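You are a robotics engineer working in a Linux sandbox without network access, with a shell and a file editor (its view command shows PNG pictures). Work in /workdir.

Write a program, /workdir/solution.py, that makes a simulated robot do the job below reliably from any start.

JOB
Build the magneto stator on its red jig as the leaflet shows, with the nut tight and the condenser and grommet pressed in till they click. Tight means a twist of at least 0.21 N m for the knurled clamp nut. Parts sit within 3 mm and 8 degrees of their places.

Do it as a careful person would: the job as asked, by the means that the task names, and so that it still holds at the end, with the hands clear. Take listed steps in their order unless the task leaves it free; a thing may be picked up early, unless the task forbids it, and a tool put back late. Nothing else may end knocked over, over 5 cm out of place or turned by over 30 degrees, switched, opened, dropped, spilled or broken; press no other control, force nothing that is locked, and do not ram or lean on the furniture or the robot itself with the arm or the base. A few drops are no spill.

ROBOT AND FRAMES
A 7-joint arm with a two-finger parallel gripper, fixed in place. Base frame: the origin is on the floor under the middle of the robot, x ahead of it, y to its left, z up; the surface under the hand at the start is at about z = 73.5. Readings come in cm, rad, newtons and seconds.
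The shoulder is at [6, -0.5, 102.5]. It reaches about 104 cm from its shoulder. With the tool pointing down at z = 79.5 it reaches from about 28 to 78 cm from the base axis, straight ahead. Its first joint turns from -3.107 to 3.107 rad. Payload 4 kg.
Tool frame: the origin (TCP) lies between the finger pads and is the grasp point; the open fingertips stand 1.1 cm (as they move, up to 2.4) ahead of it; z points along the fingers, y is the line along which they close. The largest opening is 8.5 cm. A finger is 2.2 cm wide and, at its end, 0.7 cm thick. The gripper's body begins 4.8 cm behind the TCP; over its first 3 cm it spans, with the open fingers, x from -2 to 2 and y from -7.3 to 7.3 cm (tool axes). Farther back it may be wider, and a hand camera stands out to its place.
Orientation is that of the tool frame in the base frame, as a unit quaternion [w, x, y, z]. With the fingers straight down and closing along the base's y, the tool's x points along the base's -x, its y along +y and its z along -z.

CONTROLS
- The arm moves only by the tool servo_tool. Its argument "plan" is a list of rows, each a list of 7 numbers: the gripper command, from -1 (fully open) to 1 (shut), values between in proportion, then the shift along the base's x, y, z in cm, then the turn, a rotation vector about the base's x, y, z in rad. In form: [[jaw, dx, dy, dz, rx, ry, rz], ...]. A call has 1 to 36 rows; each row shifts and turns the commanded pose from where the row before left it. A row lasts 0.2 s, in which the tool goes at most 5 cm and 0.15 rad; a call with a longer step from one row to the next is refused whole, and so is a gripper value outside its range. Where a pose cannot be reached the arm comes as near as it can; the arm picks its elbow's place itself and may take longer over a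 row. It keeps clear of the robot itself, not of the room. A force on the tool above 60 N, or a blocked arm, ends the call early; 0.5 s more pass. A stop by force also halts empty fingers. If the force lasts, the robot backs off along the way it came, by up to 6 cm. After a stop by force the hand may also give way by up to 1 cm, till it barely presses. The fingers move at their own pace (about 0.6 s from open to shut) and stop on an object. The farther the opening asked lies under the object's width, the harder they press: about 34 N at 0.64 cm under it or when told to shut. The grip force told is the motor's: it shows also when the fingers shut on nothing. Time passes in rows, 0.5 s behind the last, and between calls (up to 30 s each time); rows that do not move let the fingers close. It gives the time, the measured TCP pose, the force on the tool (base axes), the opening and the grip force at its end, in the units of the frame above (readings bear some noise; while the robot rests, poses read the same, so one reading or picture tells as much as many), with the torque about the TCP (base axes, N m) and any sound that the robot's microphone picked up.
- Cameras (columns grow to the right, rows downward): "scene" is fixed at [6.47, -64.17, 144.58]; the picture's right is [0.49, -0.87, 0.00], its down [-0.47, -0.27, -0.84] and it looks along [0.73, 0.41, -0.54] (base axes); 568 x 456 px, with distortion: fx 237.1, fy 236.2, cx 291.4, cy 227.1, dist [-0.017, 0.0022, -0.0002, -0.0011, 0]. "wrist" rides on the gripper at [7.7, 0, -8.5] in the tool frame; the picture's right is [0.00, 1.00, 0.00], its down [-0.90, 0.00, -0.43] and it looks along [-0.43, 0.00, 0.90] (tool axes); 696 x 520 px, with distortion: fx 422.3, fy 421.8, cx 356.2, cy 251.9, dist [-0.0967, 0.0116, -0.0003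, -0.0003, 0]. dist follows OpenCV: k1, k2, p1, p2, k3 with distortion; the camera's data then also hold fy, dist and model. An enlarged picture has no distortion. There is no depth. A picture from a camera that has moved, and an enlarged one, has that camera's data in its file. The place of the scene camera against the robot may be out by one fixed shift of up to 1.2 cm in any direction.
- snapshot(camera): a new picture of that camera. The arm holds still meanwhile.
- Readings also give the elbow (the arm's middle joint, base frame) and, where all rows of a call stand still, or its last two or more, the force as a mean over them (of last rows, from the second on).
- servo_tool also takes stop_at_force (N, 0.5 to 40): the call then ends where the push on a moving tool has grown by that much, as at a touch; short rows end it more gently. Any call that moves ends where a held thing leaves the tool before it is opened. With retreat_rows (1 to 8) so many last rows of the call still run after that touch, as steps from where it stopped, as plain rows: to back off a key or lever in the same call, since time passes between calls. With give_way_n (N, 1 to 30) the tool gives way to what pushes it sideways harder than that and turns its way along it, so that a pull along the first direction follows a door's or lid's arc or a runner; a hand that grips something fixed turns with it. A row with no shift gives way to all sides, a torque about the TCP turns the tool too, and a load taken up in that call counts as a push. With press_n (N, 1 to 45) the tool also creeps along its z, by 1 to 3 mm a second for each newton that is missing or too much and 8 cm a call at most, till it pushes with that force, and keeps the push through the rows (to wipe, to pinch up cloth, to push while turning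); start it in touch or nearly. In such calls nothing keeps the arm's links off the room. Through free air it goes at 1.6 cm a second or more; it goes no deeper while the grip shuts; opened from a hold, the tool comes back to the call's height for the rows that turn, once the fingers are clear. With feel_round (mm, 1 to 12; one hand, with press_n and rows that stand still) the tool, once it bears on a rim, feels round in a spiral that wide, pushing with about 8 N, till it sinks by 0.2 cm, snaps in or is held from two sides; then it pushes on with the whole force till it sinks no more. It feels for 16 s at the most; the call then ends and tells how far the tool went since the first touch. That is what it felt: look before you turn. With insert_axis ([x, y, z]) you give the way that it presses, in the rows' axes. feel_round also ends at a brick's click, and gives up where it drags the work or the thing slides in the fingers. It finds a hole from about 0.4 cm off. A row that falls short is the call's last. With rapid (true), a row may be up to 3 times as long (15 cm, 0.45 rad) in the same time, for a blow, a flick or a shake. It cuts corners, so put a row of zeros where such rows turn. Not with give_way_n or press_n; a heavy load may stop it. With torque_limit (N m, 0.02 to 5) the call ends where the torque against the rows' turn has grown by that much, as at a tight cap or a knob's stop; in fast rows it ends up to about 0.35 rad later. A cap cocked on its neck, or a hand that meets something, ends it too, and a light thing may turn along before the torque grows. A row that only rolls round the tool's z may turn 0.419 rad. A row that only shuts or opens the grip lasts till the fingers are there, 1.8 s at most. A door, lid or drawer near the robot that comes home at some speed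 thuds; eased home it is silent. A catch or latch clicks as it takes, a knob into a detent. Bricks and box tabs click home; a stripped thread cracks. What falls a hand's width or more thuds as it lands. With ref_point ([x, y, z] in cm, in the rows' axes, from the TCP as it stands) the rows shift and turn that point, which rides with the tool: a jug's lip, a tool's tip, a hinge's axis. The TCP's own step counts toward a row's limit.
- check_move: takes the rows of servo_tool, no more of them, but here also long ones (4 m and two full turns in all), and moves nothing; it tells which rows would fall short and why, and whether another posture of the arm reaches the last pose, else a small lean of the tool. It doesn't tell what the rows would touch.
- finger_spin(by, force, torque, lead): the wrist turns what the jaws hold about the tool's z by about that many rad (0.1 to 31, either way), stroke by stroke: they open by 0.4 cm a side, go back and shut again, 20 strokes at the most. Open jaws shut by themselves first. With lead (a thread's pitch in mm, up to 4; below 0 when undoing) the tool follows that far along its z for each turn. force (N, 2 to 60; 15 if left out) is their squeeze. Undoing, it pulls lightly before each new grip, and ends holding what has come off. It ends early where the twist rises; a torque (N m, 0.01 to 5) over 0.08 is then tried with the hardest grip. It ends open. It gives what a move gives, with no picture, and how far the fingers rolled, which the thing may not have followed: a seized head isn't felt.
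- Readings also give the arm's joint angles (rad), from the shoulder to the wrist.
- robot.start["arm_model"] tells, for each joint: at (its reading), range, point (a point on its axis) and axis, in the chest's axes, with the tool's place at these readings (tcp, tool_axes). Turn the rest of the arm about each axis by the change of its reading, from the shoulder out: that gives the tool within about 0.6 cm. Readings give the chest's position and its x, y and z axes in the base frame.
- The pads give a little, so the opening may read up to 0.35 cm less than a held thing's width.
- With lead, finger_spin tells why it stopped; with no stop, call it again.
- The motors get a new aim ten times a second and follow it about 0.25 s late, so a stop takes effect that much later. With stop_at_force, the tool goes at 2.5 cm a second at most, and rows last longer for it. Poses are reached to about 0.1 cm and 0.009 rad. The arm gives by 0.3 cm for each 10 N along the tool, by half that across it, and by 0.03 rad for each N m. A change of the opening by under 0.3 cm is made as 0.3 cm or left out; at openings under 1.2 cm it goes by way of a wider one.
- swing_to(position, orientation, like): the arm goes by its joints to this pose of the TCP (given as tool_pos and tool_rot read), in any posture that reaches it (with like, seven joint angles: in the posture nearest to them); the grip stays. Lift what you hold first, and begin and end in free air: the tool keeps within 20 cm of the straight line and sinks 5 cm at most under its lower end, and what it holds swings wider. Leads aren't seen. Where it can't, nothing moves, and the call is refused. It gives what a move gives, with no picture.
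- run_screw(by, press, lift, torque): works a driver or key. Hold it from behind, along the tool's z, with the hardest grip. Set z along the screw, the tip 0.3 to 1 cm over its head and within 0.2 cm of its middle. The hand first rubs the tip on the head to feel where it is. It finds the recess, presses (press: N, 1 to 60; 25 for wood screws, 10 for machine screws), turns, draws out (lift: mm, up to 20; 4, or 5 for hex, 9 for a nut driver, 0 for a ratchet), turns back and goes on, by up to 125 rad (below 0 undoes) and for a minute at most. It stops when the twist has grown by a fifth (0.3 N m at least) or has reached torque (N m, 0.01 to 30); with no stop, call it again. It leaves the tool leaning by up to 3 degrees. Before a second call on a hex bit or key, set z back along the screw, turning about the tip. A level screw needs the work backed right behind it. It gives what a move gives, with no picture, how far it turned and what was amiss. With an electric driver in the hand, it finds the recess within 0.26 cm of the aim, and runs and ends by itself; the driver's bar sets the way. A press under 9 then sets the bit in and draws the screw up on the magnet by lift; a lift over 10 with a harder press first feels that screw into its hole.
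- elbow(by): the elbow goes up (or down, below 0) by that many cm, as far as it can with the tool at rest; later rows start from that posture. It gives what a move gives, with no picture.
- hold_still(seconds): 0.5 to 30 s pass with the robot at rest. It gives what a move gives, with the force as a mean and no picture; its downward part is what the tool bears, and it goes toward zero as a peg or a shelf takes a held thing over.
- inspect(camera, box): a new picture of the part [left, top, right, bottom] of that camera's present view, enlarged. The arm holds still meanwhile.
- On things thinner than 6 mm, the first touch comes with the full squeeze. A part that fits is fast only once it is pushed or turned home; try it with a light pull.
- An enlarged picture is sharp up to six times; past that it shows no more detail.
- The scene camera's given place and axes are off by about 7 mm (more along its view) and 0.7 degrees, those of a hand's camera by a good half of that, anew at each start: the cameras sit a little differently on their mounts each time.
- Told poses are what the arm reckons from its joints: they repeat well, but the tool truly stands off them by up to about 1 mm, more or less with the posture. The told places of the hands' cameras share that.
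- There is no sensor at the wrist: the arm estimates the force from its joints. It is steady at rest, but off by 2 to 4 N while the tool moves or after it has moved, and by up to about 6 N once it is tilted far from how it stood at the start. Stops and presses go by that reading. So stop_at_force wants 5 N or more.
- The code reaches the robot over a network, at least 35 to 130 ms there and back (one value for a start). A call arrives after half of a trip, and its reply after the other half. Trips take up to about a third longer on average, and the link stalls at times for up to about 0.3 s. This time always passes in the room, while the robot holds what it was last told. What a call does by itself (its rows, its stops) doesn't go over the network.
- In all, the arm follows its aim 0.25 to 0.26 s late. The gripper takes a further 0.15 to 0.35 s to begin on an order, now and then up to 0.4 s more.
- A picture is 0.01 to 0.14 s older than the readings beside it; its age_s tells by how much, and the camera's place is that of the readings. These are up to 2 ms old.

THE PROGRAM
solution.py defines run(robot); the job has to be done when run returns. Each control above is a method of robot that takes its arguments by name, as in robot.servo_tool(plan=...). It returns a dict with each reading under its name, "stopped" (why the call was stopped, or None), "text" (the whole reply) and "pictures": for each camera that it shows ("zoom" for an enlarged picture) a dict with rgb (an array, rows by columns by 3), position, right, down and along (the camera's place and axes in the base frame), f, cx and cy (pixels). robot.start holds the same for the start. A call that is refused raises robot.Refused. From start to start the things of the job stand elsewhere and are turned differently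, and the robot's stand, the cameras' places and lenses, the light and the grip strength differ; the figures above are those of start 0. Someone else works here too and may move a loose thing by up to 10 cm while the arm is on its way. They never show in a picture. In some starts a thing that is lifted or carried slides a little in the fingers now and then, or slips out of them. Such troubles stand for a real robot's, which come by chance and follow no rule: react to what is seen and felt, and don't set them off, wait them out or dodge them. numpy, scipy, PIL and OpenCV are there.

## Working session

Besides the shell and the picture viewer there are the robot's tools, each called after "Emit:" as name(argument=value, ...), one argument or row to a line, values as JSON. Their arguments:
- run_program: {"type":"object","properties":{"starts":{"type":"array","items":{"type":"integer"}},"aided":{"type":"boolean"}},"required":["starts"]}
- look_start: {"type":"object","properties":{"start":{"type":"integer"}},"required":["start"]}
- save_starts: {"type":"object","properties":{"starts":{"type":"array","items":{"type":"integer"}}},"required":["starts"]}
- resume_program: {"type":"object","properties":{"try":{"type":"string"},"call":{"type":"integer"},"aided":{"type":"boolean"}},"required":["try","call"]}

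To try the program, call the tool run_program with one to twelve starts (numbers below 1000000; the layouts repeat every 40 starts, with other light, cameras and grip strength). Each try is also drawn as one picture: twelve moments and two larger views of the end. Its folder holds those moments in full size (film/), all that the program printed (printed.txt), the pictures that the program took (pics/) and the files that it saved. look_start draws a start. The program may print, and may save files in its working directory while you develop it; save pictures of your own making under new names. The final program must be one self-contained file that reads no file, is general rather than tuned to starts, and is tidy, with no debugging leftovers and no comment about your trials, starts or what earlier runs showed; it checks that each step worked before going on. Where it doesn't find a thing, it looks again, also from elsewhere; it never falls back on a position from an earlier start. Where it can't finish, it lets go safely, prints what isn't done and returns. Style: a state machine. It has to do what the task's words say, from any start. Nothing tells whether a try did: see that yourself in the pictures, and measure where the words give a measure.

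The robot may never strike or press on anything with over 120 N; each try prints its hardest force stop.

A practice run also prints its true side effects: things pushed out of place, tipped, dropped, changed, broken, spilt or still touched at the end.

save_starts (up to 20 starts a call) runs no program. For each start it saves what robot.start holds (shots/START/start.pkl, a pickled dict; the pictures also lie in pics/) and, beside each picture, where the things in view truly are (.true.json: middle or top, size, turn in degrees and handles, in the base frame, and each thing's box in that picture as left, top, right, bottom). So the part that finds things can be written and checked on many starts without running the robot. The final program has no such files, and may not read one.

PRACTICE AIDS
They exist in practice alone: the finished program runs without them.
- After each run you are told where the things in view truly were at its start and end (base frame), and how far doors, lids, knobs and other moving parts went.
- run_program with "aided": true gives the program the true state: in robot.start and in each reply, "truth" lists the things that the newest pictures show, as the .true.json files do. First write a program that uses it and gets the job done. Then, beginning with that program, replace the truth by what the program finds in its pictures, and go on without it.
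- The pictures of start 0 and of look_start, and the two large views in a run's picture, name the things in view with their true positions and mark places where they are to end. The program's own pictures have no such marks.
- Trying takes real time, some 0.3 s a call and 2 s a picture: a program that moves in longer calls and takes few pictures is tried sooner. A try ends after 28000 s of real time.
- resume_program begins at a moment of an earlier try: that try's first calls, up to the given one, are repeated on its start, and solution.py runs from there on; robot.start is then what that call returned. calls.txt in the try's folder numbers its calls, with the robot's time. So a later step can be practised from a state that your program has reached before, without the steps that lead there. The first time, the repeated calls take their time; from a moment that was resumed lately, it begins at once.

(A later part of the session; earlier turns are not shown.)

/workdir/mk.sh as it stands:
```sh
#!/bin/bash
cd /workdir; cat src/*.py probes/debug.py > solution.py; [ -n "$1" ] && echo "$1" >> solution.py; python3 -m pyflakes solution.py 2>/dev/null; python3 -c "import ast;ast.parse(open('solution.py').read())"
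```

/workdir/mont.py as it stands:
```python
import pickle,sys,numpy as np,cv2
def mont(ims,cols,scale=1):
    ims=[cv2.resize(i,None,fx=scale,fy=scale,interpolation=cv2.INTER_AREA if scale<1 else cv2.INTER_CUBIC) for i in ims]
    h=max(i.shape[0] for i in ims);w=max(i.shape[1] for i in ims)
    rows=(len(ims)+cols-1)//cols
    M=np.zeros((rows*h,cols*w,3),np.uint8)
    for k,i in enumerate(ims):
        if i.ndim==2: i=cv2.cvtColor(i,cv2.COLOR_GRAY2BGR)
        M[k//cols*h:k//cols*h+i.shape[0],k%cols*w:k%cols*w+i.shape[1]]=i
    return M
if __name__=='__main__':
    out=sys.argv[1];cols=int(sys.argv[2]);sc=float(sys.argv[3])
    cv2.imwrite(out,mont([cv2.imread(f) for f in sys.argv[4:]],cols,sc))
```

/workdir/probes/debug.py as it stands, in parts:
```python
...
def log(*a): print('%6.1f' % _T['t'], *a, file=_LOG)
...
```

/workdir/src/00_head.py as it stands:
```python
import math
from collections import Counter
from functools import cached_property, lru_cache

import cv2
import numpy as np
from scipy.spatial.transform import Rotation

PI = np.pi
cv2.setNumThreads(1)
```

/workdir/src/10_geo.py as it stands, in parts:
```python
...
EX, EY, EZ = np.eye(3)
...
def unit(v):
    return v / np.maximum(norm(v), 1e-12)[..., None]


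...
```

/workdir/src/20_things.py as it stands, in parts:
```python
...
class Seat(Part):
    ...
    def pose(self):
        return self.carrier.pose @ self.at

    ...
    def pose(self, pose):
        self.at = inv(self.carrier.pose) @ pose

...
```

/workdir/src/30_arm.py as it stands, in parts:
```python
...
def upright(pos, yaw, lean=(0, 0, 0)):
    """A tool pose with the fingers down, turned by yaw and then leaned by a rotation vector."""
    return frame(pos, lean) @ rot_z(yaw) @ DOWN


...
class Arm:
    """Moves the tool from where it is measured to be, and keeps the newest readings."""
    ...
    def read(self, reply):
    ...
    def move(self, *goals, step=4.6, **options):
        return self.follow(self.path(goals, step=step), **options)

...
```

```bash
cd /workdir
awk '/NEXT_SEAT/{f=1} f' runs/011_start0/log.txt | cut -c1-330 | head -150
```

```text
  43.6 NEXT_SEAT   (real 60 cpu 17)
  43.6 CHOOSE back plate  
  43.6 LOCATE back plate  
  61.0     #42 servo_ 17  [ 4.61 16.59 13.73] F [0. 0. 2.] w 8.52 e128 q7 -2.3 joints allow a turn about the tool's z of: [0.873, -5.76]
  63.0     #44 servo_ 7  [-2.4  24.35 13.02] F [0. 0. 2.] w 8.52 e131 q7 -2.9 joints allow a turn about the tool's z of: [0.524, -6.283]
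  63.0    study back plate [ 6.9 23.4 -2.3] t0 s608/0.94
  63.0 PICK back plate  
  63.0    plan w3.60 tilt0 camhi u0.00 d0.20 play0.55
  67.2     #46 servo_ 8  [ 6.96 23.46  3.17] F [0. 0. 2.] w 4.73 e120 q7 -2.7 joints allow a turn about the tool's z of: [0.349, -6.109]
  67.2    fit1 pick sup 0.92 seen 112 shift [ 0.05  0.1  -0.06] turn [-0.5  0.2 -0.2]
  68.0     #48 servo_ 1  [ 7.01 23.48  2.18] F [1. 1. 1.] w 4.73 e119 q7 -2.7 joints allow a turn about the tool's z of: [0.349, -6.109]
  70.4     #49 servo_ 9 {'stop_at_force': 7} [ 6.99 23.62 -0.11] F [0. 0. 2.] w 4.73 e118 q7 -2.7 joints allow a turn about the tool's z of: [0.349, -6.109]
  71.1     #50 servo_ 1  [ 7.06 23.53 -0.08] F [0. 1. 2.] w 4.73 e118 q7 -2.7 joints allow a turn about the tool's z of: [0.349, -6.109]
  72.5     #51 servo_ 1  [ 6.97 23.49 -0.12] F [ 2. -1.  0.] w 3.55 e118 q7 -2.7 mean force: [1.09, -0.39, 0.75] | joints allow a turn about the tool's z of: [0.349, -6.109]
  73.8     #52 servo_ 4  [ 6.98 23.5   2.86] F [ 0. -0. -1.] w 3.55 e119 q7 -2.7 joints allow a turn about the tool's z of: [0.349, -6.109]
  73.8 CARRY back plate  
  76.6     #53 servo_ 10  [0.06 0.02 9.65] F [1. 1. 0.] w 3.55 e133 q7 -2.4 joints allow a turn about the tool's z of: [1.222, -6.109]
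  76.6 ALIGN back plate  
  76.6    fit2 refit_grip sup 0.90 seen 97 shift [-0.12 -0.01  0.01] turn [ 0.2 -0.2 -0.3]
  76.6    fit3 refit_carrier sup 0.96 seen 4 shift [0.05 0.05 0.  ] turn [ 0. -0. -0.]
  77.5     #55 servo_ 1  [-0.06  0.    9.72] F [1. 2. 0.] w 3.55 e133 q7 -2.4 joints allow a turn about the tool's z of: [1.222, -6.109]
  79.1     #56 servo_ 5 {'stop_at_force': 7} [-0.07 -0.12  8.32] F [0. 0. 2.] w 3.55 e132 q7 -2.4 joints allow a turn about the tool's z of: [1.222, -6.109]
  79.1    fit4 refit_grip sup 0.90 seen 97 shift [ 0. -0.  0.] turn [0. 0. 0.]
  79.1    fit5 refit_carrier sup 0.96 seen 4 shift [-0.03  0.03 -0.  ] turn [ 0.  -0.  -0.3]
  80.0     #58 servo_ 1 {'stop_at_force': 7} [ 0.01 -0.02  8.53] F [-0. -0.  0.] w 3.55 e132 q7 -2.4 joints allow a turn about the tool's z of: [1.222, -6.109]
  80.0    fit6 refit_grip sup 0.91 seen 97 shift [-0. -0.  0.] turn [-0. -0. -0.]
  80.0    fit7 refit_carrier sup 0.96 seen 4 shift [0.05 0.05 0.  ] turn [ 0. -0. -0.]
  80.8     #60 servo_ 1 {'stop_at_force': 7} [-0.1  -0.1   8.46] F [-0.  0.  2.] w 3.55 e132 q7 -2.4 joints allow a turn about the tool's z of: [1.222, -6.109]
  80.8    fit8 refit_grip sup 0.90 seen 97 shift [-0.  0. -0.] turn [0. 0. 0.]
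  80.8    fit9 refit_carrier sup 1.00 seen 5 shift [ 0.    0.06 -0.  ] turn [ 0.   0.  -0.4]
  81.8     #62 servo_ 1 {'stop_at_force': 7} [-0.03  0.    8.44] F [-1.  0.  0.] w 3.55 e132 q7 -2.4 joints allow a turn about the tool's z of: [1.222, -6.109]
  81.8 INSERT back plate  
  89.6     #63 servo_ 36 {'stop_at_force': 7} [-0.03 -0.01  4.83] F [-1.  0.  1.] w 3.55 e131 q7 -2.4 joints allow a turn about the tool's z of: [1.222, -6.109]
  94.8     #64 servo_ 23 {'stop_at_force': 7} [-0.01 -0.02  3.06] F [ 0. -0.  2.] w 3.55 e130 q7 -2.4 joints allow a turn about the tool's z of: [1.222, -6.109] | stopped in row 23: the force on the tool changed by as much as was asked; the commanded pose now lies on the row's line, as far along as the tool got
  96.3     #65 servo_ 1  [-0.01 -0.02  3.06] F [ 0. -0.  2.] w 4.2 e130 q7 -2.4 mean force: [0.34, -0.33, 2.03] | joints allow a turn about the tool's z of: [1.222, -6.109]
  97.5     #66 servo_ 3  [-0.11 -0.01  8.07] F [ 0.  0. -1.] w 4.2 e132 q7 -2.4 joints allow a turn about the tool's z of: [1.222, -6.109]
  97.5 CHECK back plate  
  99.8     #67 servo_ 8  [-7.32 -2.89 11.57] F [0. 2. 1.] w 8.52 e140 q7 -2.6 joints allow a turn about the tool's z of: [1.222, -6.283]
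 102.4     #69 servo_ 10  [-1.2 -7.7 11.5] F [-0.  0.  0.] w 8.52 e133 q7 -1.6 joints allow a turn about the tool's z of: [1.92, -5.411]
 102.4    fit10 refit_carrier sup 0.86 seen 71 shift [0.02 0.04 0.02] turn [ 0.1 -0.1 -1.1]
 102.4    fit11 check sup 0.90 seen 235 shift [0.01 0.02 0.1 ] turn [-0.3  0.7  1.4]
 102.4    fit12 check sup 0.90 seen 234 shift [0.06 0.08 0.08] turn [-0.1  0.4  0.3]
 102.4 NEXT_SEAT back plate  (real 119 cpu 19)
 102.4 CHOOSE core  
 102.4 LOCATE core  
 104.7     #71 servo_ 7  [-6.97 11.04 13.27] F [-0.  0. -0.] w 8.52 e136 q7 -1.8 joints allow a turn about the tool's z of: [2.094, -5.585]
 107.6     #73 servo_ 11  [-2.01 15.46 13.27] F [-0. -1.  1.] w 8.52 e132 q7 -0.9 joints allow a turn about the tool's z of: [2.793, -4.363]
 107.6    study core [-8.2 17.6 -1.9] t0 s218/0.88
 107.6 PICK core  
 107.6    plan w3.20 tilt0 camhi u0.00 d0.30 play0.55
 115.2     #75 servo_ 7  [-8.2  17.47  3.94] F [0. 1. 3.] w 4.28 e131 q7 -1.1 joints allow a turn about the tool's z of: [3.142, -4.538]
 115.2    fit13 pick sup 0.89 seen 114 shift [-0.01  0.08 -0.05] turn [-0.7 -0.6  0.1]
 116.1     #77 servo_ 1  [-8.29 17.7   2.83] F [-0.  1.  2.] w 4.28 e131 q7 -1.1 joints allow a turn about the tool's z of: [3.142, -4.538]
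 118.5     #78 servo_ 9 {'stop_at_force': 7} [-8.19 17.67  0.65] F [ 2. -0.  3.] w 4.28 e130 q7 -1.1 joints allow a turn about the tool's z of: [3.142, -4.712]
 119.2     #79 servo_ 1  [-8.19 17.68  0.65] F [1. 0. 2.] w 4.28 e130 q7 -1.1 joints allow a turn about the tool's z of: [3.142, -4.712]
 120.9     #80 servo_ 1  [-8.19 17.7   0.67] F [2. 0. 2.] w 3.16 e130 q7 -1.1 mean force: [1.4, 0.36, 2.0] | joints allow a turn about the tool's z of: [3.142, -4.712]
 122.2     #81 servo_ 4  [-8.14 17.7   3.72] F [ 0. -1. -3.] w 3.16 e131 q7 -1.1 joints allow a turn about the tool's z of: [3.142, -4.712]
 122.2 CARRY core  
 124.8     #82 servo_ 9  [-0.06 -0.05 10.24] F [ 0.  0. -2.] w 3.16 e131 q7 -0.6 joints allow a turn about the tool's z of: [3.316, -4.014]
 124.8 ALIGN core  
 124.8    fit14 refit_grip sup 0.96 seen 98 shift [-0.1  -0.01  0.17] turn [ 0.5 -0.7 -0.3]
 124.8    fit15 refit_carrier sup 0.88 seen 1 shift [0.   0.01 0.  ] turn [-0.  0.  0.]
 125.8     #84 servo_ 1  [ 0.16  0.06 10.27] F [-1. -1. -1.] w 3.16 e131 q7 -0.6 joints allow a turn about the tool's z of: [3.316, -4.014]
 127.2     #85 servo_ 4 {'stop_at_force': 7} [ 0.16 -0.03  9.29] F [-1.  0. -2.] w 3.16 e131 q7 -0.6 joints allow a turn about the tool's z of: [3.316, -4.014]
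 127.2    fit16 refit_grip sup 0.96 seen 98 shift [-0.01  0.    0.01] turn [ 0.   0.1 -0. ]
 127.2    fit17 refit_carrier sup 0.00 seen 0 shift [ 0. -0.  0.] turn [-0.  0. -0.]
 128.0     #87 servo_ 1 {'stop_at_force': 7} [ 0.07 -0.09  9.34] F [-1.  1. -3.] w 3.16 e131 q7 -0.6 joints allow a turn about the tool's z of: [3.316, -4.014]
 128.0 INSERT core  
 135.8     #88 servo_ 36 {'stop_at_force': 7} [ 0.09 -0.05  5.7 ] F [-0.  2. -1.] w 3.16 e130 q7 -0.6 joints allow a turn about the tool's z of: [3.316, -4.014]
 138.7     #89 servo_ 11 {'stop_at_force': 7} [ 0.1  -0.03  5.1 ] F [ 0.  0. -0.] w 3.16 e129 q7 -0.6 joints allow a turn about the tool's z of: [3.316, -4.014] | stopped in row 11: the force on the tool changed by as much as was asked; the commanded pose now lies on the row's line, as far along as the tool got
 139.8     #90 servo_ 1  [ 0.11 -0.03  5.12] F [1. 0. 2.] w 3.84 e129 q7 -0.6 mean force: [0.41, 0.24, 1.17] | joints allow a turn about the tool's z of: [3.316, -4.014]
 141.0     #91 servo_ 3  [ 0.09 -0.04 10.14] F [1. 0. 0.] w 3.84 e131 q7 -0.6 joints allow a turn about the tool's z of: [3.316, -4.014]
 141.0 CHECK core  
 142.8     #92 servo_ 6  [ 4.92 -0.57 14.71] F [-0.  0.  2.] w 8.52 e129 q7 -0.4 joints allow a turn about the tool's z of: [2.967, -3.84]
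 145.7     #94 servo_ 11  [ 3.    3.85 14.71] F [ 1. -0.  2.] w 8.52 e129 q7 0.4 joints allow a turn about the tool's z of: [4.014, -2.793]
 145.7    fit18 refit_carrier sup 0.90 seen 11 shift [ 0.   -0.06 -0.02] turn [-0.1  0.1  0.4]
 145.7    fit19 check sup 0.93 seen 233 shift [ 0.01 -0.05  0.06] turn [-0.  -0.   0.3]
 145.7    fit20 check sup 0.94 seen 233 shift [-0.   -0.05  0.04] turn [-0.  -0.   0.3]
 145.7 NEXT_SEAT core  (real 169 cpu 26)
 145.7 CHOOSE washer  
 145.7 LOCATE washer  
 148.6     #96 servo_ 10  [-6.09 32.42 10.88] F [ 1. -1.  2.] w 8.52 e125 q7 0.4 joints allow a turn about the tool's z of: [4.014, -2.793]
 151.4     #98 servo_ 11  [-2.06 29.23 10.9 ] F [-1.  1.  0.] w 8.52 e126 q7 -0.5 joints allow a turn about the tool's z of: [2.967, -3.665]
 151.4    study washer [-6.9 27.4 -2. ] t0 s26/0.97
 151.4 PICK washer  
 151.4    plan w2.78 tilt0 camhi u0.00 d0.20 play0.55
 155.3     #100 servo_ 6  [-6.95 27.36  3.47] F [-1. -0.  2.] w 3.88 e127 q7 -0.7 joints allow a turn about the tool's z of: [3.316, -4.189]
 155.3    fit21 pick sup 0.73 seen 13 shift [-0.04 -0.02 -0.02] turn [ 0.1 -0.6  0.2]
 156.1     #102 servo_ 1  [-7.01 27.28  2.41] F [-1.  2.  2.] w 3.88 e127 q7 -0.8 joints allow a turn about the tool's z of: [3.316, -4.189]
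 158.5     #103 servo_ 9 {'stop_at_force': 7} [-7.   27.37  0.22] F [0. 2. 1.] w 3.88 e126 q7 -0.8 joints allow a turn about the tool's z of: [3.316, -4.189]
 159.6     #104 servo_ 1  [-7.01 27.36  0.22] F [0. 1. 1.] w 2.75 e126 q7 -0.8 mean force: [0.03, 1.48, 0.81] | joints allow a turn about the tool's z of: [3.316, -4.189]
 161.0     #105 servo_ 4  [-6.98 27.39  3.25] F [-0.  0.  0.] w 2.75 e127 q7 -0.7 joints allow a turn about the tool's z of: [3.316, -4.189]
 161.0 CARRY washer  
 163.8     #106 servo_ 11  [-0.   -0.1   9.13] F [-0.  1.  2.] w 2.75 e131 q7 -0.7 joints allow a turn about the tool's z of: [3.142, -4.189]
 163.8 ALIGN washer  
 163.8    fit22 refit_grip sup 0.94 seen 15 shift [-0.08 -0.01  0.08] turn [ 0.2  0.7 -0. ]
 163.8    fit23 refit_carrier sup 0.96 seen 70 shift [-0.01  0.01  0.05] turn [-0.2 -0.1 -0. ]
 164.7     #108 servo_ 1  [ 0.12 -0.04  9.13] F [ 1. -0.  2.] w 2.75 e131 q7 -0.7 joints allow a turn about the tool's z of: [3.142, -4.189]
 166.1     #109 servo_ 4 {'stop_at_force': 7} [ 0.04 -0.02  8.04] F [ 0. -0.  3.] w 2.75 e130 q7 -0.7 joints allow a turn about the tool's z of: [3.142, -4.189]
 166.1    fit24 refit_grip sup 0.98 seen 15 shift [-0.03 -0.    0.05] turn [-0.5 -0.7  0.1]
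 166.1    fit25 refit_carrier sup 0.95 seen 61 shift [-0.01  0.03  0.03] turn [-0. -0.  0.]
 166.9     #111 servo_ 1 {'stop_at_force': 7} [ 0.12 -0.14  8.31] F [ 2.  0. -0.] w 2.75 e131 q7 -0.7 joints allow a turn about the tool's z of: [3.142, -4.189]
 166.9    fit26 refit_grip sup 0.92 seen 15 shift [-0.03 -0.    0.04] turn [-0.5 -0.9 -0.1]
 166.9    fit27 refit_carrier sup 0.95 seen 63 shift [ 0.01  0.   -0.02] turn [-0. -0.  0.]
 167.8     #113 servo_ 1 {'stop_at_force': 7} [-0.08 -0.03  8.16] F [2. 0. 1.] w 2.75 e131 q7 -0.7 joints allow a turn about the tool's z of: [3.316, -4.189]
 167.8    fit28 refit_grip sup 0.97 seen 15 shift [-0.02 -0.    0.03] turn [-0.  -0.1 -0.2]
 167.8    fit29 refit_carrier sup 0.96 seen 60 shift [ 0.   -0.    0.01] turn [-0. -0. -0.]
 168.7     #115 servo_ 1 {'stop_at_force': 7} [ 0.11 -0.04  8.27] F [1. 1. 1.] w 2.75 e131 q7 -0.7 joints allow a turn about the tool's z of: [3.316, -4.189]
 168.7 INSERT washer  
 173.9     #116 servo_ 23 {'stop_at_force': 7} [ 0.08 -0.09  6.06] F [-1.  2.  3.] w 2.75 e130 q7 -0.7 joints allow a turn about the tool's z of: [3.316, -4.189]
 175.0     #117 servo_ 1  [ 0.18 -0.02  6.01] F [ 0. -0.  2.] w 3.37 e130 q7 -0.7 mean force: [-0.69, 0.27, 2.31] | joints allow a turn about the tool's z of: [3.316, -4.189]
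 176.2     #118 servo_ 3  [ 0.11 -0.02 11.06] F [-0. -1.  1.] w 3.37 e132 q7 -0.7 joints allow a turn about the tool's z of: [3.142, -4.189]
 176.2 CHECK washer  
 178.0     #119 servo_ 6  [ 4.91 -0.6  16.02] F [-0.  0.  2.] w 8.52 e129 q7 -0.4 joints allow a turn about the tool's z of: [2.967, -3.665]
 180.9     #121 servo_ 11  [ 3.02  3.88 16.09] F [ 0. -1.  3.] w 8.52 e129 q7 0.4 joints allow a turn about the tool's z of: [4.014, -2.793]
 180.9    fit30 refit_carrier sup 0.97 seen 185 shift [ 0.02 -0.03 -0.06] turn [0.1 0.  0.1]
 180.9    fit31 check sup 0.99 seen 20 shift [ 0.06 -0.01 -0.01] turn [-0.1  0.2 -0.7]
 180.9 NEXT_SEAT washer  (real 223 cpu 29)
 180.9 CHOOSE nut  
 180.9 LOCATE nut  
 183.1     #123 servo_ 7  [-9.18 -1.01 10.53] F [1. 0. 2.] w 8.52 e135 q7 0.3 joints allow a turn about the tool's z of: [4.712, -3.316]
 185.8     #125 servo_ 10  [-7.58 -6.15 10.55] F [-1.  1.  2.] w 8.52 e136 q7 -0.5 joints allow a turn about the tool's z of: [3.665, -4.189]
 185.8    study nut [-12.6  -4.4  -3.2] t23 s24/0.72
 185.8 PICK nut  
 185.8 RECOVER nut no room to grip 
 190.7     #127 servo_ 3  [-7.62 -6.14 14.6 ] F [ 0. -0.  0.] w 8.52 e137 q7 -0.5 joints allow a turn about the tool's z of: [3.665, -4.189]
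 190.7 CHOOSE nut  
 190.7 LOCATE nut  
 193.6     #128 servo_ 11  [-10.93  -9.42   9.97] F [ 0. -1.  1.] w 8.52 e138 q7 -1.3 joints allow a turn about the tool's z of: [2.793, -5.236]
 196.4     #130 servo_ 11  [-16.17  -8.35  10.05] F [1. 0. 1.] w 8.52 e140 q7 -2.2 joints allow a turn about the tool's z of: [1.92, -6.283]
 196.4    study nut [-12.8  -4.5  -2.8] t33 s22/0.52
 196.4 PICK nut  
 196.4    plan w2.96 tilt8 camlo u-0.30 d0.10 play0.55
 200.0     #132 servo_ 6  [-13.58  -4.38   2.62] F [-1.  1.  2.] w 4.08 e138 q7 -2.3 joints allow a turn about the tool's z of: [1.92, -6.283]
 200.0    fit32 pick sup 0.43 seen 15 shift [ 0. -0.  0.] turn [-0.   0.   1.4]
 200.0 LOCATE nut  
 201.9     #134 servo_ 6  [-16.37  -8.39  10.49] F [2. 1. 0.] w 8.48 e141 q7 -2.2 joints allow a turn about the tool's z of: [1.92, -6.283]
 204.8     #136 servo_ 11  [-11.07  -9.6   10.42] F [-2.  1.  1.] w 8.48 e138 q7 -1.3 joints allow a turn about the tool's z of: [2.793, -5.236]
 204.8    study nut [-12.7  -4.6  -2.9] t26 s23/0.57
 204.8 PICK nut  
 204.8    plan w2.96 tilt8 camlo u0.60 d0.40 play0.55
 209.4     #138 servo_ 14  [-13.15  -3.91   2.34] F [-0. -0.  3.] w 4.11 e134 q7 -0.6 joints allow a turn about the tool's z of: [4.014, -4.189]
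 209.4    fit33 pick sup 0.34 seen 15 shift [ 0.12  0.14 -0.  ] turn [0.1 0.2 2.2]
 209.4 LOCATE nut  
 211.3     #140 servo_ 6  [-7.37 -5.71 10.33] F [-0.  1.  2.] w 8.52 e136 q7 -0.5 joints allow a turn about the tool's z of: [3.665, -4.189]
 215.0     #142 servo_ 15  [-5.81 -1.25  9.71] F [1. 0. 2.] w 8.52 e131 q7 0.7 joints allow a turn about the tool's z of: [5.061, -2.618]
 215.0    study nut [-12.6  -4.4  -3.2] t23 s26/0.80
 215.0 PICK nut  
 215.0 RECOVER nut no room to grip 
 219.6     #144 servo_ 3  [-5.75 -1.23 13.77] F [1. 0. 0.] w 8.52 e133 q7 0.8 joints allow a turn about the tool's z of: [5.061, -2.618]
```

```bash
cd /workdir && cat > lg.sh <<'E'
#!/bin/bash
# lg.sh run from to [grep -v pattern]
sed -E 's/ ?\|? ?joints allow a turn[^]]*\]//; s/mean force: [^]]*\]//; s/; the commanded pose now lies.*got//; s/the force on the tool changed by as much as was asked/FORCE/; s/\{.stop_at_force.: ([0-9]+)\}/sf\1/; s/servo_ //; s/  +/ /g' /workdir/runs/$1/log.txt | awk -v a=${2:-0} -v b=${3:-99999} '$1+0>=a && $1+0<=b'
E
chmod +x lg.sh; ./lg.sh 011_start0 220 | grep -v ' #' | cut -c1-200 | tail -32; ./lg.sh 011_start0 | awk '/INSERT nut/{f=1} f' | cut -c1-600; echo; ./lg.sh 011_start1 | grep -v -e ' #' -e fit | cut -c1-200 | tail -50
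```

```text
 225.6 study nut [-12.5 -4.4 -3.1] t24 s27/0.77
 225.6 PICK nut 
 225.6 plan w2.96 tilt6 camlo u0.60 d0.40 play0.55
 229.9 fit34 pick sup 0.51 seen 15 shift [-0.09 -0.01 0.01] turn [ 0. 0.3 -1.7]
 236.4 CARRY nut 
 236.4 SET_DOWN nut 
 240.3 fit35 refit_grip sup 0.62 seen 12 shift [-0.02 0. 0.03] turn [ 1.5 -3.8 -0.1]
 246.8 LOCATE nut 
 252.7 study nut [-5.9 17.8 -2.2] t0 s26/0.84
 252.7 PICK nut 
 252.7 plan w2.96 tilt0 camhi u0.00 d0.50 play0.55
 255.6 fit36 pick sup 0.46 seen 17 shift [-0.01 0.04 -0.01] turn [-0.2 -0.1 1.2]
 255.6 LOCATE nut 
 261.2 study nut [-6. 17.9 -2.6] t2 s32/0.86
 261.2 PICK nut 
 261.2 plan w2.96 tilt2 camhi u0.00 d0.10 play0.55
 263.8 fit37 pick sup 0.58 seen 17 shift [-0.07 0. 0. ] turn [ 0.1 -0.1 0. ]
 270.3 CARRY nut 
 272.8 ALIGN nut 
 272.8 fit38 refit_grip sup 0.67 seen 15 shift [ 0.09 0.02 -0.03] turn [-0.4 0.4 -1.1]
 272.8 fit39 refit_carrier sup 0.95 seen 58 shift [0.01 0.03 0.04] turn [-0.1 -0.1 -0.1]
 275.0 fit40 refit_grip sup 0.73 seen 15 shift [ 0.02 0. -0.02] turn [-0.2 0.3 -0.5]
 275.0 fit41 refit_carrier sup 0.94 seen 55 shift [-0.02 0. 0.01] turn [-0. -0. 0.]
 275.9 INSERT nut 
 279.0 TIGHTEN nut 
 467.6 CHECK nut 
 472.1 fit42 refit_carrier sup 0.95 seen 174 shift [ 0.01 -0.01 -0.06] turn [ 0.1 0.1 -0. ]
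 472.1 fit43 check sup 0.87 seen 30 shift [-0.04 -0.03 -0.06] turn [-0.8 0.5 -1.7]
 472.1 NEXT_SEAT nut (real 679 cpu 44)
 472.1 FINISH 
 275.9 INSERT nut 
 279.0 #185 24 sf7 [-0.05 0.01 7.45] F [ 2. -2. 2.] w 2.99 e131 q7 -0.6 | stopped in row 13: FORCE
 279.0 TIGHTEN nut 
 342.1 #186 finger 0 {'by': 31, 'force': 20, 'torque': 0.35, 'lead': 1.25} [ 0.1 -0.03 7.29] F [0. 0. 1.] w 4.44 e129 q7 -2.9 | fingers rolled: 15.533 | strokes: 6
 414.3 #187 finger 0 {'by': 31, 'force': 20, 'torque': 0.35, 'lead': 1.25} [ 0.06 -0.03 7.22] F [-0. 0. 1.] w 4.44 e129 q7 -2.9 | fingers rolled: 15.708 | strokes: 6
 465.4 #188 finger 0 {'by': 31, 'force': 20, 'torque': 0.35, 'lead': 1.25} [-0.01 -0.03 7.21] F [0. 0. 2.] w 4.49 e132 q7 -0.7 | fingers rolled: 6.824 | strokes: 5 | stopped: the twist at the wrist rose to the torque asked for
 466.4 #189 1 [-0.01 -0.03 7.21] F [0. 0. 2.] w 3.96 e132 q7 -0.7 
 467.6 #190 3 [-0.03 -0.05 12.22] F [ 1. 0. -1.] w 3.96 e134 q7 -0.8
 467.6 CHECK nut 
 469.4 #191 6 [ 3.96 -2.98 16.95] F [0. 2. 2.] w 8.52 e132 q7 -0.6
 472.1 #193 10 [ 4.57 1.91 16.89] F [ 0. -1. 1.] w 8.52 e131 q7 0.3
 472.1 fit42 refit_carrier sup 0.95 seen 174 shift [ 0.01 -0.01 -0.06] turn [ 0.1 0.1 -0. ]
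 472.1 fit43 check sup 0.87 seen 30 shift [-0.04 -0.03 -0.06] turn [-0.8 0.5 -1.7]
 472.1 NEXT_SEAT nut (real 679 cpu 44)
 472.1 FINISH 
 473.4 #195 3 [ 4.62 1.94 21.91] F [0. 0. 1.] w 8.52 e132 q7 0.3

 198.6 LOCATE green coil 
 204.1 study green coil [-13.8 -18.2 -3.2] t90 s35/0.92
 204.1 PICK green coil 
 204.1 plan w2.80 tilt40 camlo u0.30 d-0.10 play0.55
 215.5 CARRY green coil 
 215.5 SET_DOWN green coil 
 228.2 LOCATE green coil 
 234.7 study green coil [-4. 18. -2.2] t90 s37/0.96
 234.7 PICK green coil 
 234.7 plan w2.80 tilt40 camlo u0.30 d-0.00 play0.55
 245.4 CARRY green coil 
 245.4 SET_DOWN green coil 
 253.6 LOCATE green coil 
 259.7 study green coil [-3.8 17.8 -2.2] t90 s36/0.97
 259.7 PICK green coil 
 259.7 plan w2.80 tilt45 camlo u0.30 d0.00 play0.55
 271.6 CARRY green coil 
 271.6 SET_DOWN green coil 
 281.8 LOCATE green coil 
 288.7 study green coil [-4.2 18.1 -1.9] t0 s31/0.97
 288.7 PICK green coil 
 288.7 plan w2.80 tilt0 camlo u0.00 d0.60 play0.55
 299.0 CARRY green coil 
 302.0 ALIGN green coil 
 307.4 INSERT green coil 
 316.1 PUSH_COIL green coil 
 325.0 CHECK green coil 
 329.6 NEXT_SEAT green coil (real 412 cpu 39)
 329.6 CHOOSE copper coil 
 329.6 LOCATE copper coil 
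 334.7 study copper coil [ -1. -19.4 -1.8] t0 s28/0.90
 334.7 PICK copper coil 
 334.7 plan w2.80 tilt0 camlo u0.00 d0.30 play0.55
 347.5 CARRY copper coil 
 351.1 ALIGN copper coil 
 355.7 INSERT copper coil 
 366.4 PUSH_COIL copper coil 
 373.6 CHECK copper coil 
 378.1 Traceback (most recent call last):
 File "solution.py", line 1890, in run
 job.run()
 ~~~~~~~^^
 File "solution.py", line 1469, in run
 state = state()
 File "solution.py", line 1873, in g
 r = f(self)
 File "solution.py", line 1793, in check
 raise GiveUp(f'the {seat.kind.name} is not in its place')
<run_path>.GiveUp: the copper coil is not in its place
```

```bash
cd /workdir && ./lg.sh 011_start1 | awk '/ALIGN blue/{f=1} /CHECK blue/{f=0} f' | cut -c1-300; echo ...; ./lg.sh 011_start1 | tail -32 | cut -c1-400
```

```text
 169.5 ALIGN blue coil 
 169.5 fit18 refit_grip sup 0.81 seen 20 shift [ 0.12 -0.01 -0.09] turn [-0.4 -0.9 0. ]
 169.5 fit19 refit_carrier sup 0.73 seen 15 shift [-0.01 -0.07 0. ] turn [-0. 0. 0.3]
 170.4 #105 1 [-0.05 6.36 5.91] F [ 0. 0. -0.] w 2.81 e127 q7 0.8
 172.6 #106 8 sf7 [-0.04 6.38 3.28] F [ 2. 0. -0.] w 2.81 e126 q7 0.7
 172.6 fit20 refit_grip sup 0.89 seen 19 shift [ 0.02 0.01 -0.03] turn [-0.5 -0. -0.5]
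 172.6 fit21 refit_carrier sup 0.76 seen 17 shift [ 0.01 -0.02 0.01] turn [ 0. 0. -0.2]
 173.4 #108 1 sf7 [-0.01 6.34 3.28] F [ 1. -1. 0.] w 2.81 e126 q7 0.8
 173.4 INSERT blue coil 
 175.5 #109 20 sf7 [-0.05 6.25 3.31] F [ 2. 0. -1.] w 2.81 e126 q7 0.8 | stopped in row 8: FORCE
 184.3 #110 2 {'press_n': 10, 'feel_round': 3, 'insert_axis': array([ 0.01, -1. , -0. ])} [0.07 3.64 3.71] F [ 1. 1. -1.] w 2.81 e127 q7 0.8 | the tool went since the first touch: [0.12, -2.63, 0.4] | stopped in row 2: it sank and bears again, or is held from two sides; the commanded pose is now the
 185.5 #111 1 [0.07 3.64 3.71] F [ 1. 0. -0.] w 3.4 e127 q7 0.8 
 185.5 PUSH_COIL blue coil 
 186.6 #112 3 [0.05 5.86 3.72] F [ 0. -0. -0.] w 3.4 e127 q7 0.8
 187.9 #113 1 [-0.06 7.12 4.07] F [ 1. 0. -1.] w 1.87 e127 q7 0.7
 192.4 #114 20 sf6 [-0.09 5.18 4.09] F [1. 5. 0.] w 1.87 e127 q7 0.8
 193.2 #115 1 [-0.08 5.19 4.08] F [2. 2. 1.] w 1.87 e127 q7 0.8
 194.3 #116 3 [-0.1 5.21 9.1 ] F [ 1. -1. -0.] w 1.87 e130 q7 0.8
...
 354.0 fit45 refit_carrier sup 0.79 seen 15 shift [-0.05 -0.07 0.02] turn [ 0.1 -0.1 0.3]
 354.8 #218 1 sf7 [5.55 3.16 4.17] F [ 2. 1. -0.] w 2.81 e130 q7 -2.7
 354.8 fit46 refit_grip sup 0.80 seen 20 shift [-0. 0. 0.02] turn [0.1 0.4 0.1]
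 354.8 fit47 refit_carrier sup 0.93 seen 16 shift [-0.02 0.01 0.02] turn [ 0.1 -0.1 0.1]
 355.7 #220 1 sf7 [5.55 3.13 4.32] F [ 1. -1. 0.] w 2.81 e130 q7 -2.7
 355.7 INSERT copper coil 
 358.3 #221 20 sf7 [5.1 2.92 4.24] F [ 3. 0. -0.] w 2.81 e130 q7 -2.7 | stopped in row 10: FORCE
 365.3 #222 2 {'press_n': 10, 'feel_round': 3, 'insert_axis': array([-0.87, -0.5 , -0.01])} [3.09 1.88 4.16] F [ 3. 0. -0.] w 2.81 e132 q7 -2.7 | the tool went since the first touch: [-1.95, -1.08, -0.18] | stopped in row 2: it sank and bears again, or is held from two sides; the commanded pose is now the measured one
 366.4 #223 1 [3.13 1.88 4.17] F [ 3. 0. -1.] w 3.37 e132 q7 -2.7 
 366.4 PUSH_COIL copper coil 
 367.6 #224 3 [5.03 3.07 4.1 ] F [ 1. -1. 0.] w 3.4 e131 q7 -2.7
 368.8 #225 1 [6.16 3.54 4.21] F [ 2. -0. -0.] w 1.87 e129 q7 -2.7
 371.7 #226 20 sf6 [5.39 3.14 4.15] F [ 2. 1. -1.] w 1.87 e130 q7 -2.7 | stopped in row 12: FORCE
 372.4 #227 1 [5.75 3.22 4.16] F [1. 0. 0.] w 1.87 e129 q7 -2.7
 373.6 #228 3 [5.71 3.32 9.19] F [ 1. 1. -0.] w 1.87 e132 q7 -2.7
 373.6 CHECK copper coil 
 375.2 #229 5 [-1.53 -0.51 13.51] F [ 1. -0. 0.] w 8.51 e137 q7 -2.7
 378.1 #231 11 [ 2.72 -3.13 13.6 ] F [2. 0. 1.] w 8.51 e135 q7 -1.8
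 378.1 fit48 refit_carrier sup 0.88 seen 106 shift [-0.01 -0.06 0.01] turn [-0.4 0.3 3.2]
 378.1 fit49 check sup 0.88 seen 32 shift [ 0.35 0.19 -0.1 ] turn [-2.7 3.4 -1.7]
 378.1 Traceback (most recent call last):
 File "solution.py", line 1890, in run
 job.run()
 ~~~~~~~^^
 File "solution.py", line 1469, in run
 state = state()
 File "solution.py", line 1873, in g
 r = f(self)
 File "solution.py", line 1793, in check
 raise GiveUp(f'the {seat.kind.name} is not in its place')
<run_path>.GiveUp: the copper coil is not in its place
```

```bash
cd /workdir && cat > fm.py <<'E'
import sys,cv2,numpy as np
from mont import mont
# fm.py cols scale run:n,n,n run:n ...   (n = fit number; only first view unless n ends with +)
ims=[]
for a in sys.argv[3:]:
    r,ns=a.split(':')
    for n in ns.split(','):
        if n[0]=='p':
            import glob; im=cv2.imread(sorted(glob.glob(f'runs/{r}/pics/{int(n[1:]):03d}_*.png'))[-1]); ims.append(cv2.resize(im,(696,520))); continue
        im=cv2.imread(f'runs/{r}/fit/{int(n.rstrip("+")):03d}.jpg'); ims.append(im[:,:696])
        if n.endswith('+') and im.shape[1]>696: ims.append(im[:,696:])
cv2.imwrite('v/a.png',mont(ims,int(sys.argv[1]),float(sys.argv[2])))
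E
./lg.sh 011_start1 204 282 | grep -e fit -e SET_ -e sf5 -e plan; ls runs/011_start1/pics | head -5; python3 fm.py 4 0.55 011_start0:34,36,40,43 011_start1:24,25,26,27,28,29,30,20
```

```text
 204.1 plan w2.80 tilt40 camlo u0.30 d-0.10 play0.55
 209.8 fit24 pick sup 0.78 seen 22 shift [ 0.07 -0.03 -0.03] turn [ 0. -0.1 0.4]
 215.5 SET_DOWN green coil 
 221.5 fit25 refit_grip sup 0.95 seen 19 shift [ 0.04 0.01 -0.11] turn [2. 0.3 1.2]
 225.5 #134 13 sf5 [-4.64 19.09 -0.18] F [ 1. -1. 4.] w 2.81 e121 q7 0.5
 234.7 plan w2.80 tilt40 camlo u0.30 d-0.00 play0.55
 238.9 fit26 pick sup 0.84 seen 22 shift [ 0.03 0.1 -0.03] turn [ 0.3 0.5 -1.6]
 245.4 SET_DOWN green coil 
 246.9 fit27 refit_grip sup 0.91 seen 19 shift [0.02 0.03 0.04] turn [1.1 0.1 0.5]
 250.8 #151 13 sf5 [-4.68 19.12 -0.09] F [ 2. -0. 4.] w 2.81 e120 q7 0.5
 259.7 plan w2.80 tilt45 camlo u0.30 d0.00 play0.55
 265.9 fit28 pick sup 0.86 seen 21 shift [-0.19 0.14 -0.04] turn [ 0.3 0. -1.4]
 271.6 SET_DOWN green coil 
 275.9 fit29 refit_grip sup 0.92 seen 19 shift [0.06 0.03 0.02] turn [1.2 0.2 0.4]
 279.5 #167 12 sf5 [-2.56 16.52 -0.18] F [0. 0. 2.] w 2.81 e105 q7 1.8 | stopped in row 11: FORCE
000_scene.json
000_scene.png
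000_wrist.json
000_wrist.png
002_zoom.json
```

View /workdir/v/a.png

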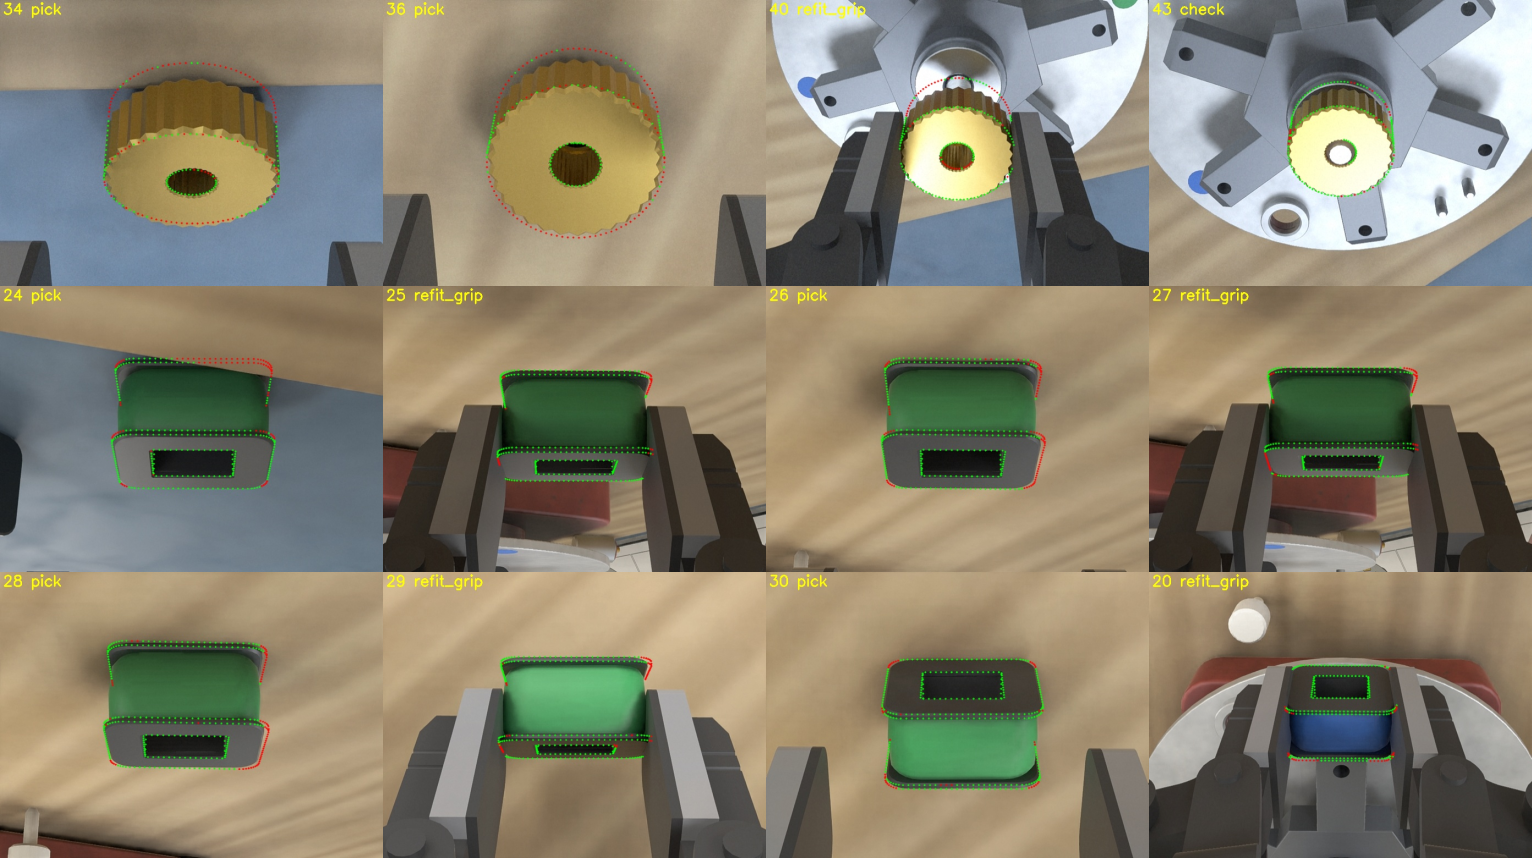

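```bash
cd /workdir && df -h . | tail -1; ./lg.sh 011_start5 | grep -v -e ' #' -e fit | cut -c1-160 | sed -n '12,200p' | awk '{printf "%s; ", $0} END{print ""}' | cut -c1-4200; ./lg.sh 011_start5 | grep -A4 -e 'INSERT' | grep -v -e '^--' | cut -c1-420 | tail -16
cat > probes/noise.py <<'E'
import pickle
def run(robot):
    arm=Arm(robot); rng=np.random.default_rng(0); R=[]
    arm.move(upright((58,0,92),1.0))
    cmd=np.zeros(3); p0=arm.pose[:3,3].copy()
    def do(tag,rows,**k):
        nonlocal cmd
        r=robot.servo_tool(plan=[[-1,*map(float,d),0,0,0] for d in rows],**k); cmd=cmd+np.sum(rows,0); arm.read(r)
        R.append((tag,cmd.copy(),arm.pose[:3,3]-p0,arm.joints,arm.force,arm.pose,np.sum(rows,0)))
    for rep in range(8):
        d=rng.normal(size=3)*(3,3,1)-cmd
        do('big',[d/4]*4)
        do('zero',[np.zeros(3)]); do('zero',[np.zeros(3)])
        for s in (0.03,0.06,0.1,0.2):
            do('s%.2f'%s,[unit(rng.normal(size=3))*s])
        do('down',[-EZ*0.1]*8); do('down',[-EZ*0.1]*4);do('down',[-EZ*0.1]*4); do('down',[-EZ*0.1]*4,stop_at_force=7)
        do('zero',[np.zeros(3)]*5)
        for k in range(3):
            e=cmd-(arm.pose[:3,3]-p0); do('down2',[-EZ*0.05]*4)
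    pickle.dump(R,open('noise.pkl','wb'))
E
cat src/00_head.py src/10_geo.py src/20_things.py src/30_arm.py probes/noise.py > solution.py
```

```text
/dev/vda        252G  2.5G   79G   4% /
 51.9 study copper coil [-14.9 -21.4 -3.2] t90 s38/0.98;  51.9 NEXT_SEAT (real 65 cpu 17);  51.9 CHOOSE back plate ;  51.9 LOCATE back plate ;  72.7 study back plate [ 7. 23.5 -2.4] t0 s613/0.94;  72.7 PICK back plate ;  72.7 plan w3.60 tilt0 camhi u0.00 d0.20 play0.55;  84.1 CARRY back plate ;  86.7 ALIGN back plate ;  90.1 INSERT back plate ;  105.9 CHECK back plate ;  110.4 NEXT_SEAT back plate (real 125 cpu 20);  110.4 CHOOSE terminal block ;  110.4 LOCATE terminal block ;  114.4 study terminal block [13.1 -7.6 -2.1] t0 s23/0.99;  114.4 PICK terminal block ;  114.4 plan w2.39 tilt0 camhi u0.00 d0.40 play0.55;  124.6 CARRY terminal block ;  127.4 ALIGN terminal block ;  132.4 INSERT terminal block ;  142.5 CHECK terminal block ;  147.3 NEXT_SEAT terminal block (real 170 cpu 22);  147.3 CHOOSE pickup ;  147.3 LOCATE pickup ;  151.6 study pickup [10.6 -2.8 -2.3] t0 s26/1.00;  151.6 PICK pickup ;  151.6 plan w1.29 tilt0 camlo u-0.30 d0.50 play0.55;  161.4 CARRY pickup ;  164.8 ALIGN pickup ;  168.0 INSERT pickup ;  174.1 CHECK pickup ;  178.9 NEXT_SEAT pickup (real 209 cpu 24);  178.9 CHOOSE grommet ;  178.9 LOCATE grommet ;  184.3 study grommet [ -4.8 -35.4 -3.1] t180 s17/0.88;  184.3 PICK grommet ;  184.3 plan w1.70 tilt50 camhi u-0.85 d0.10 play0.55;  196.1 CARRY grommet ;  196.1 SET_DOWN grommet ;  207.3 LOCATE grommet ;  213.2 study grommet [ -7.7 -28.5 -2.2] t60 s13/0.88;  213.2 PICK grommet ;  213.2 plan w1.70 tilt50 camhi u-0.60 d0.30 play0.55;  225.5 CARRY grommet ;  229.3 ALIGN grommet ;  230.5 CARRY grommet ;  233.3 ALIGN grommet ;  236.7 INSERT grommet ;  259.8 CHECK grommet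 ;  264.6 NEXT_SEAT grommet (real 341 cpu 28);  264.6 CHOOSE condenser ;  264.6 LOCATE condenser ;  271.0 study condenser [ 13.4 -20.7 -2.2] t90 s19/0.90;  271.0 PICK condenser ;  271.0 plan w1.60 tilt5 camhi u0.00 d0.30 play0.55;  283.4 CARRY condenser ;  283.4 SET_DOWN condenser ;  294.4 LOCATE condenser ;  299.1 study condenser [ 2.2 20.1 -2.2] t90 s22/0.92;  299.1 PICK condenser ;  299.1 plan w1.60 tilt40 camhi u-0.30 d0.10 play0.55;  311.8 CARRY condenser ;  311.8 SET_DOWN condenser ;  325.8 LOCATE condenser ;  331.5 study ;  331.5 CHOOSE condenser ;  331.5 LOCATE condenser ;  337.3 study washer [-6.5 27.5 -2.3] t0 s25/0.96;  337.3 CHOOSE condenser ;  337.3 LOCATE condenser ;  342.4 study peg [ 1.6 11.9 -1.9] t0 s11/0.94;  342.4 CHOOSE condenser ;  342.4 LOCATE condenser ;  347.1 study peg [-15.2 -5.8 -2.9] t0 s12/0.98;  347.1 CHOOSE condenser ;  347.1 LOCATE condenser ;  352.6 study peg [ 9.3 -15.8 -1.9] t0 s11/0.94;  352.6 CHOOSE condenser ;  352.6 LOCATE condenser ;  359.0 study peg [ 15.2 -30.8 -1.9] t0 s11/0.92;  359.0 CHOOSE condenser ;  359.0 LOCATE condenser ;  365.7 study peg [ 1.8 -30.6 -1.9] t0 s11/0.89;  365.7 CHOOSE condenser ;  365.7 LOCATE condenser ;  371.1 study peg [ 5. -21.9 -1.5] t0 s10/0.97;  371.1 CHOOSE condenser ;  371.1 LOCATE condenser ;  378.1 study core [-13.1 13.9 -2.5] t9 s206/0.91;  378.1 CHOOSE condenser ;  378.1 LOCATE condenser ;  387.5 study copper coil [15.4 4.3 -1.9] t0 s32/0.95;  387.5 CHOOSE condenser ;  387.5 LOCATE condenser ;  393.4 study green coil [-14.8 -10.5 -3.2] t90 s35/0.98;  393.4 CHOOSE condenser ;  393.4 LOCATE condenser ;  401.4 study nut [ 8.6 -11.8 -2.3] t0 s33/0.86;  401.4 CHOOSE condenser ;  401.4 LOCATE condenser ;  405.7 study copper coil [ 0.8 -18.6 -1.9] t0 s30/0.97;  405.7 CHOOSE condenser ;  405.7 LOCATE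 condenser ;  410.8 study copper coil [ 0.6 -25.1 -1.9] t0 s31/0.96;  410.8 CHOOSE condenser ;  410.8 LOCATE condenser ;  415.9 study blue coil [ 0.5 -34.6 -2.7] t0 s30/0.93;  415.9 CHOOSE condenser ;  415.9 LOCATE condenser ;  422.5 study copper coil [-14.9 -21.5 -3.2] t90 s37/0.95;  422.5 CHOOSE condenser ;  422.5 SEARCH condenser ;  425.9 study copper coil [-14.8 -21.5 -3.2] t90 s37/0.98; green coil [-14.8 -10.6 -3.2] t90 s31/0.98;  425.9 CHOOSE condenser ;  425.9 LOCATE condenser ;  431.3 study copper coil [-14.9 -21.4 -3.2] t90 s37/0.94;  431.3 CHOOSE condenser ;  431.3 LOCATE condenser ;  436.5 study green coil [-14.8 -10.5 -3.2] t90 s36/0.94;  436.5 CHOOSE condenser ;  436.5 SEARCH condenser ;  436.5 SURVEY_AGAIN condenser ;  436.5 SURVEY condenser ;  471.2 study washe
 105.9 #63 3 [ 0.04 -0.04 8.14] F [ 2. -2. 0.] w 4.2 e135 q7 -0.7
 132.4 INSERT terminal block 
 135.0 #88 16 sf7 [-6.05 0.1 3.88] F [ 1. -2. 2.] w 2.41 e136 q7 -0.0 | stopped in row 10: FORCE
 140.2 #89 2 {'press_n': 10, 'feel_round': 3, 'insert_axis': array([ 0., 0., -1.])} [-6.2 -0.06 3.09] F [ 0. -2. 3.] w 2.41 e136 q7 -0.1 | the tool went since the first touch: [-0.1, -0.18, -0.69] | stopped in row 2: it sank and bears again, or is held from two sides; the commanded pose is now the measured one
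 141.4 #90 1 [-6.2 -0.08 2.97] F [ 1. -3. 0.] w 3.0 e136 q7 -0.1 
 142.5 #91 3 [-6.21 -0.08 8.02] F [ 1. -2. -1.] w 3.0 e138 q7 -0.0
 168.0 INSERT pickup 
 171.5 #112 15 sf7 [6.11 0.35 3.2 ] F [ 1. -2. 2.] w 1.27 e128 q7 1.3
 173.0 #113 1 [6.1 0.35 3.02] F [ 1. -1. -1.] w 1.85 e128 q7 1.3 
 174.1 #114 3 [6.03 0.39 8.08] F [ 0. -2. -1.] w 1.85 e130 q7 1.4
 174.1 CHECK pickup 
 236.7 INSERT grommet 
 239.8 #156 13 sf7 [-2.68 4.29 3.26] F [-1. -2. 6.] w 1.68 e133 q7 -1.0
 256.6 #157 2 {'press_n': 25, 'feel_round': 3, 'insert_axis': array([-0., 0., -1.])} [-2.76 4.25 3.22] F [-1. -5. 7.] w 1.68 e134 q7 -1.0 | the tool went since the first touch: [-0.08, -0.01, -0.04]
 258.6 #158 1 [-2.73 4.2 3.35] F [ 0. -1. -0.] w 2.27 e134 q7 -1.0 
 259.8 #159 3 [-2.84 4.61 7.79] F [-0. -1. -1.] w 2.27 e135 q7 -1.0
```

Emit:
run_program(
  starts=[1],
)

```text
start 1: the program ran to its end; ended at 144 s after 121 calls; force stops 0; side effects: none; picture: runs/012_start1/film.png
truly, at the start (base frame, cm): stator back plate middle [65.0, 30.5, 75.1], turned -90.0 degrees; six pole core middle [45.4, 24.2, 75.3], turned 29.0 degrees; thick clamp washer middle [51.5, 34.5, 75.5], turned -90.0 degrees; green charge coil middle [44.2, -11.2, 74.3], turned -97.0 degrees; white locking peg middle [59.5, -1.4, 75.6], turned 16.0 degrees; copper lighting coil middle [41.3, -6.8, 74.6], turned -36.0 degrees; copper lighting coil middle [47.7, -23.8, 75.6], turned 65.0 degrees; blue battery coil middle [54.1, -18.7, 75.6], turned 167.0 degrees; white locking peg middle [73.8, -16.2, 74.6], turned -109.0 degrees; copper lighting coil middle [57.0, -12.5, 75.6], turned -90.0 degrees; white locking peg middle [50.7, -16.6, 75.6], turned 69.0 degrees; copper lighting coil middle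 [72.1, -26.6, 74.6], turned 49.0 degrees; white locking peg middle [60.7, -23.5, 75.6], turned -5.0 degrees; black pulse pickup middle [72.7, 16.7, 75.3], turned 50.0 degrees; yellow terminal block middle [58.7, -15.9, 75.4], turned 129.0 degrees; knurled clamp nut middle [47.7, 10.2, 75.2], turned -106.0 degrees
truly, at the end (base frame, cm): stator back plate middle [65.0, 30.5, 75.1], turned -90.0 degrees; six pole core middle [45.4, 24.2, 75.3], turned 29.0 degrees; thick clamp washer middle [51.5, 34.5, 75.5], turned -90.0 degrees; green charge coil middle [44.2, -11.2, 74.3], turned -97.0 degrees; white locking peg middle [59.5, -1.4, 75.6], turned 16.0 degrees; copper lighting coil middle [41.3, -6.8, 74.6], turned -36.0 degrees; white locking peg middle [43.4, 11.5, 74.6], turned -128.0 degrees; copper lighting coil middle [47.7, -23.8, 75.6], turned 65.0 degrees; white locking peg middle [55.0, 14.7, 75.6], turned -67.0 degrees; white locking peg middle [73.8, -16.2, 74.6], turned -109.0 degrees; copper lighting coil middle [57.0, -12.5, 75.6], turned -90.0 degrees; copper lighting coil middle [72.1, -26.6, 74.6], turned 49.0 degrees; black pulse pickup middle [72.7, 16.7, 75.3], turned 50.0 degrees; yellow terminal block middle [58.7, -15.9, 75.4], turned 129.0 degrees; knurled clamp nut middle [47.7, 10.2, 75.2], turned -106.0 degrees; silver condenser middle [71.8, -2.5, 75.3], turned 167.0 degrees
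```

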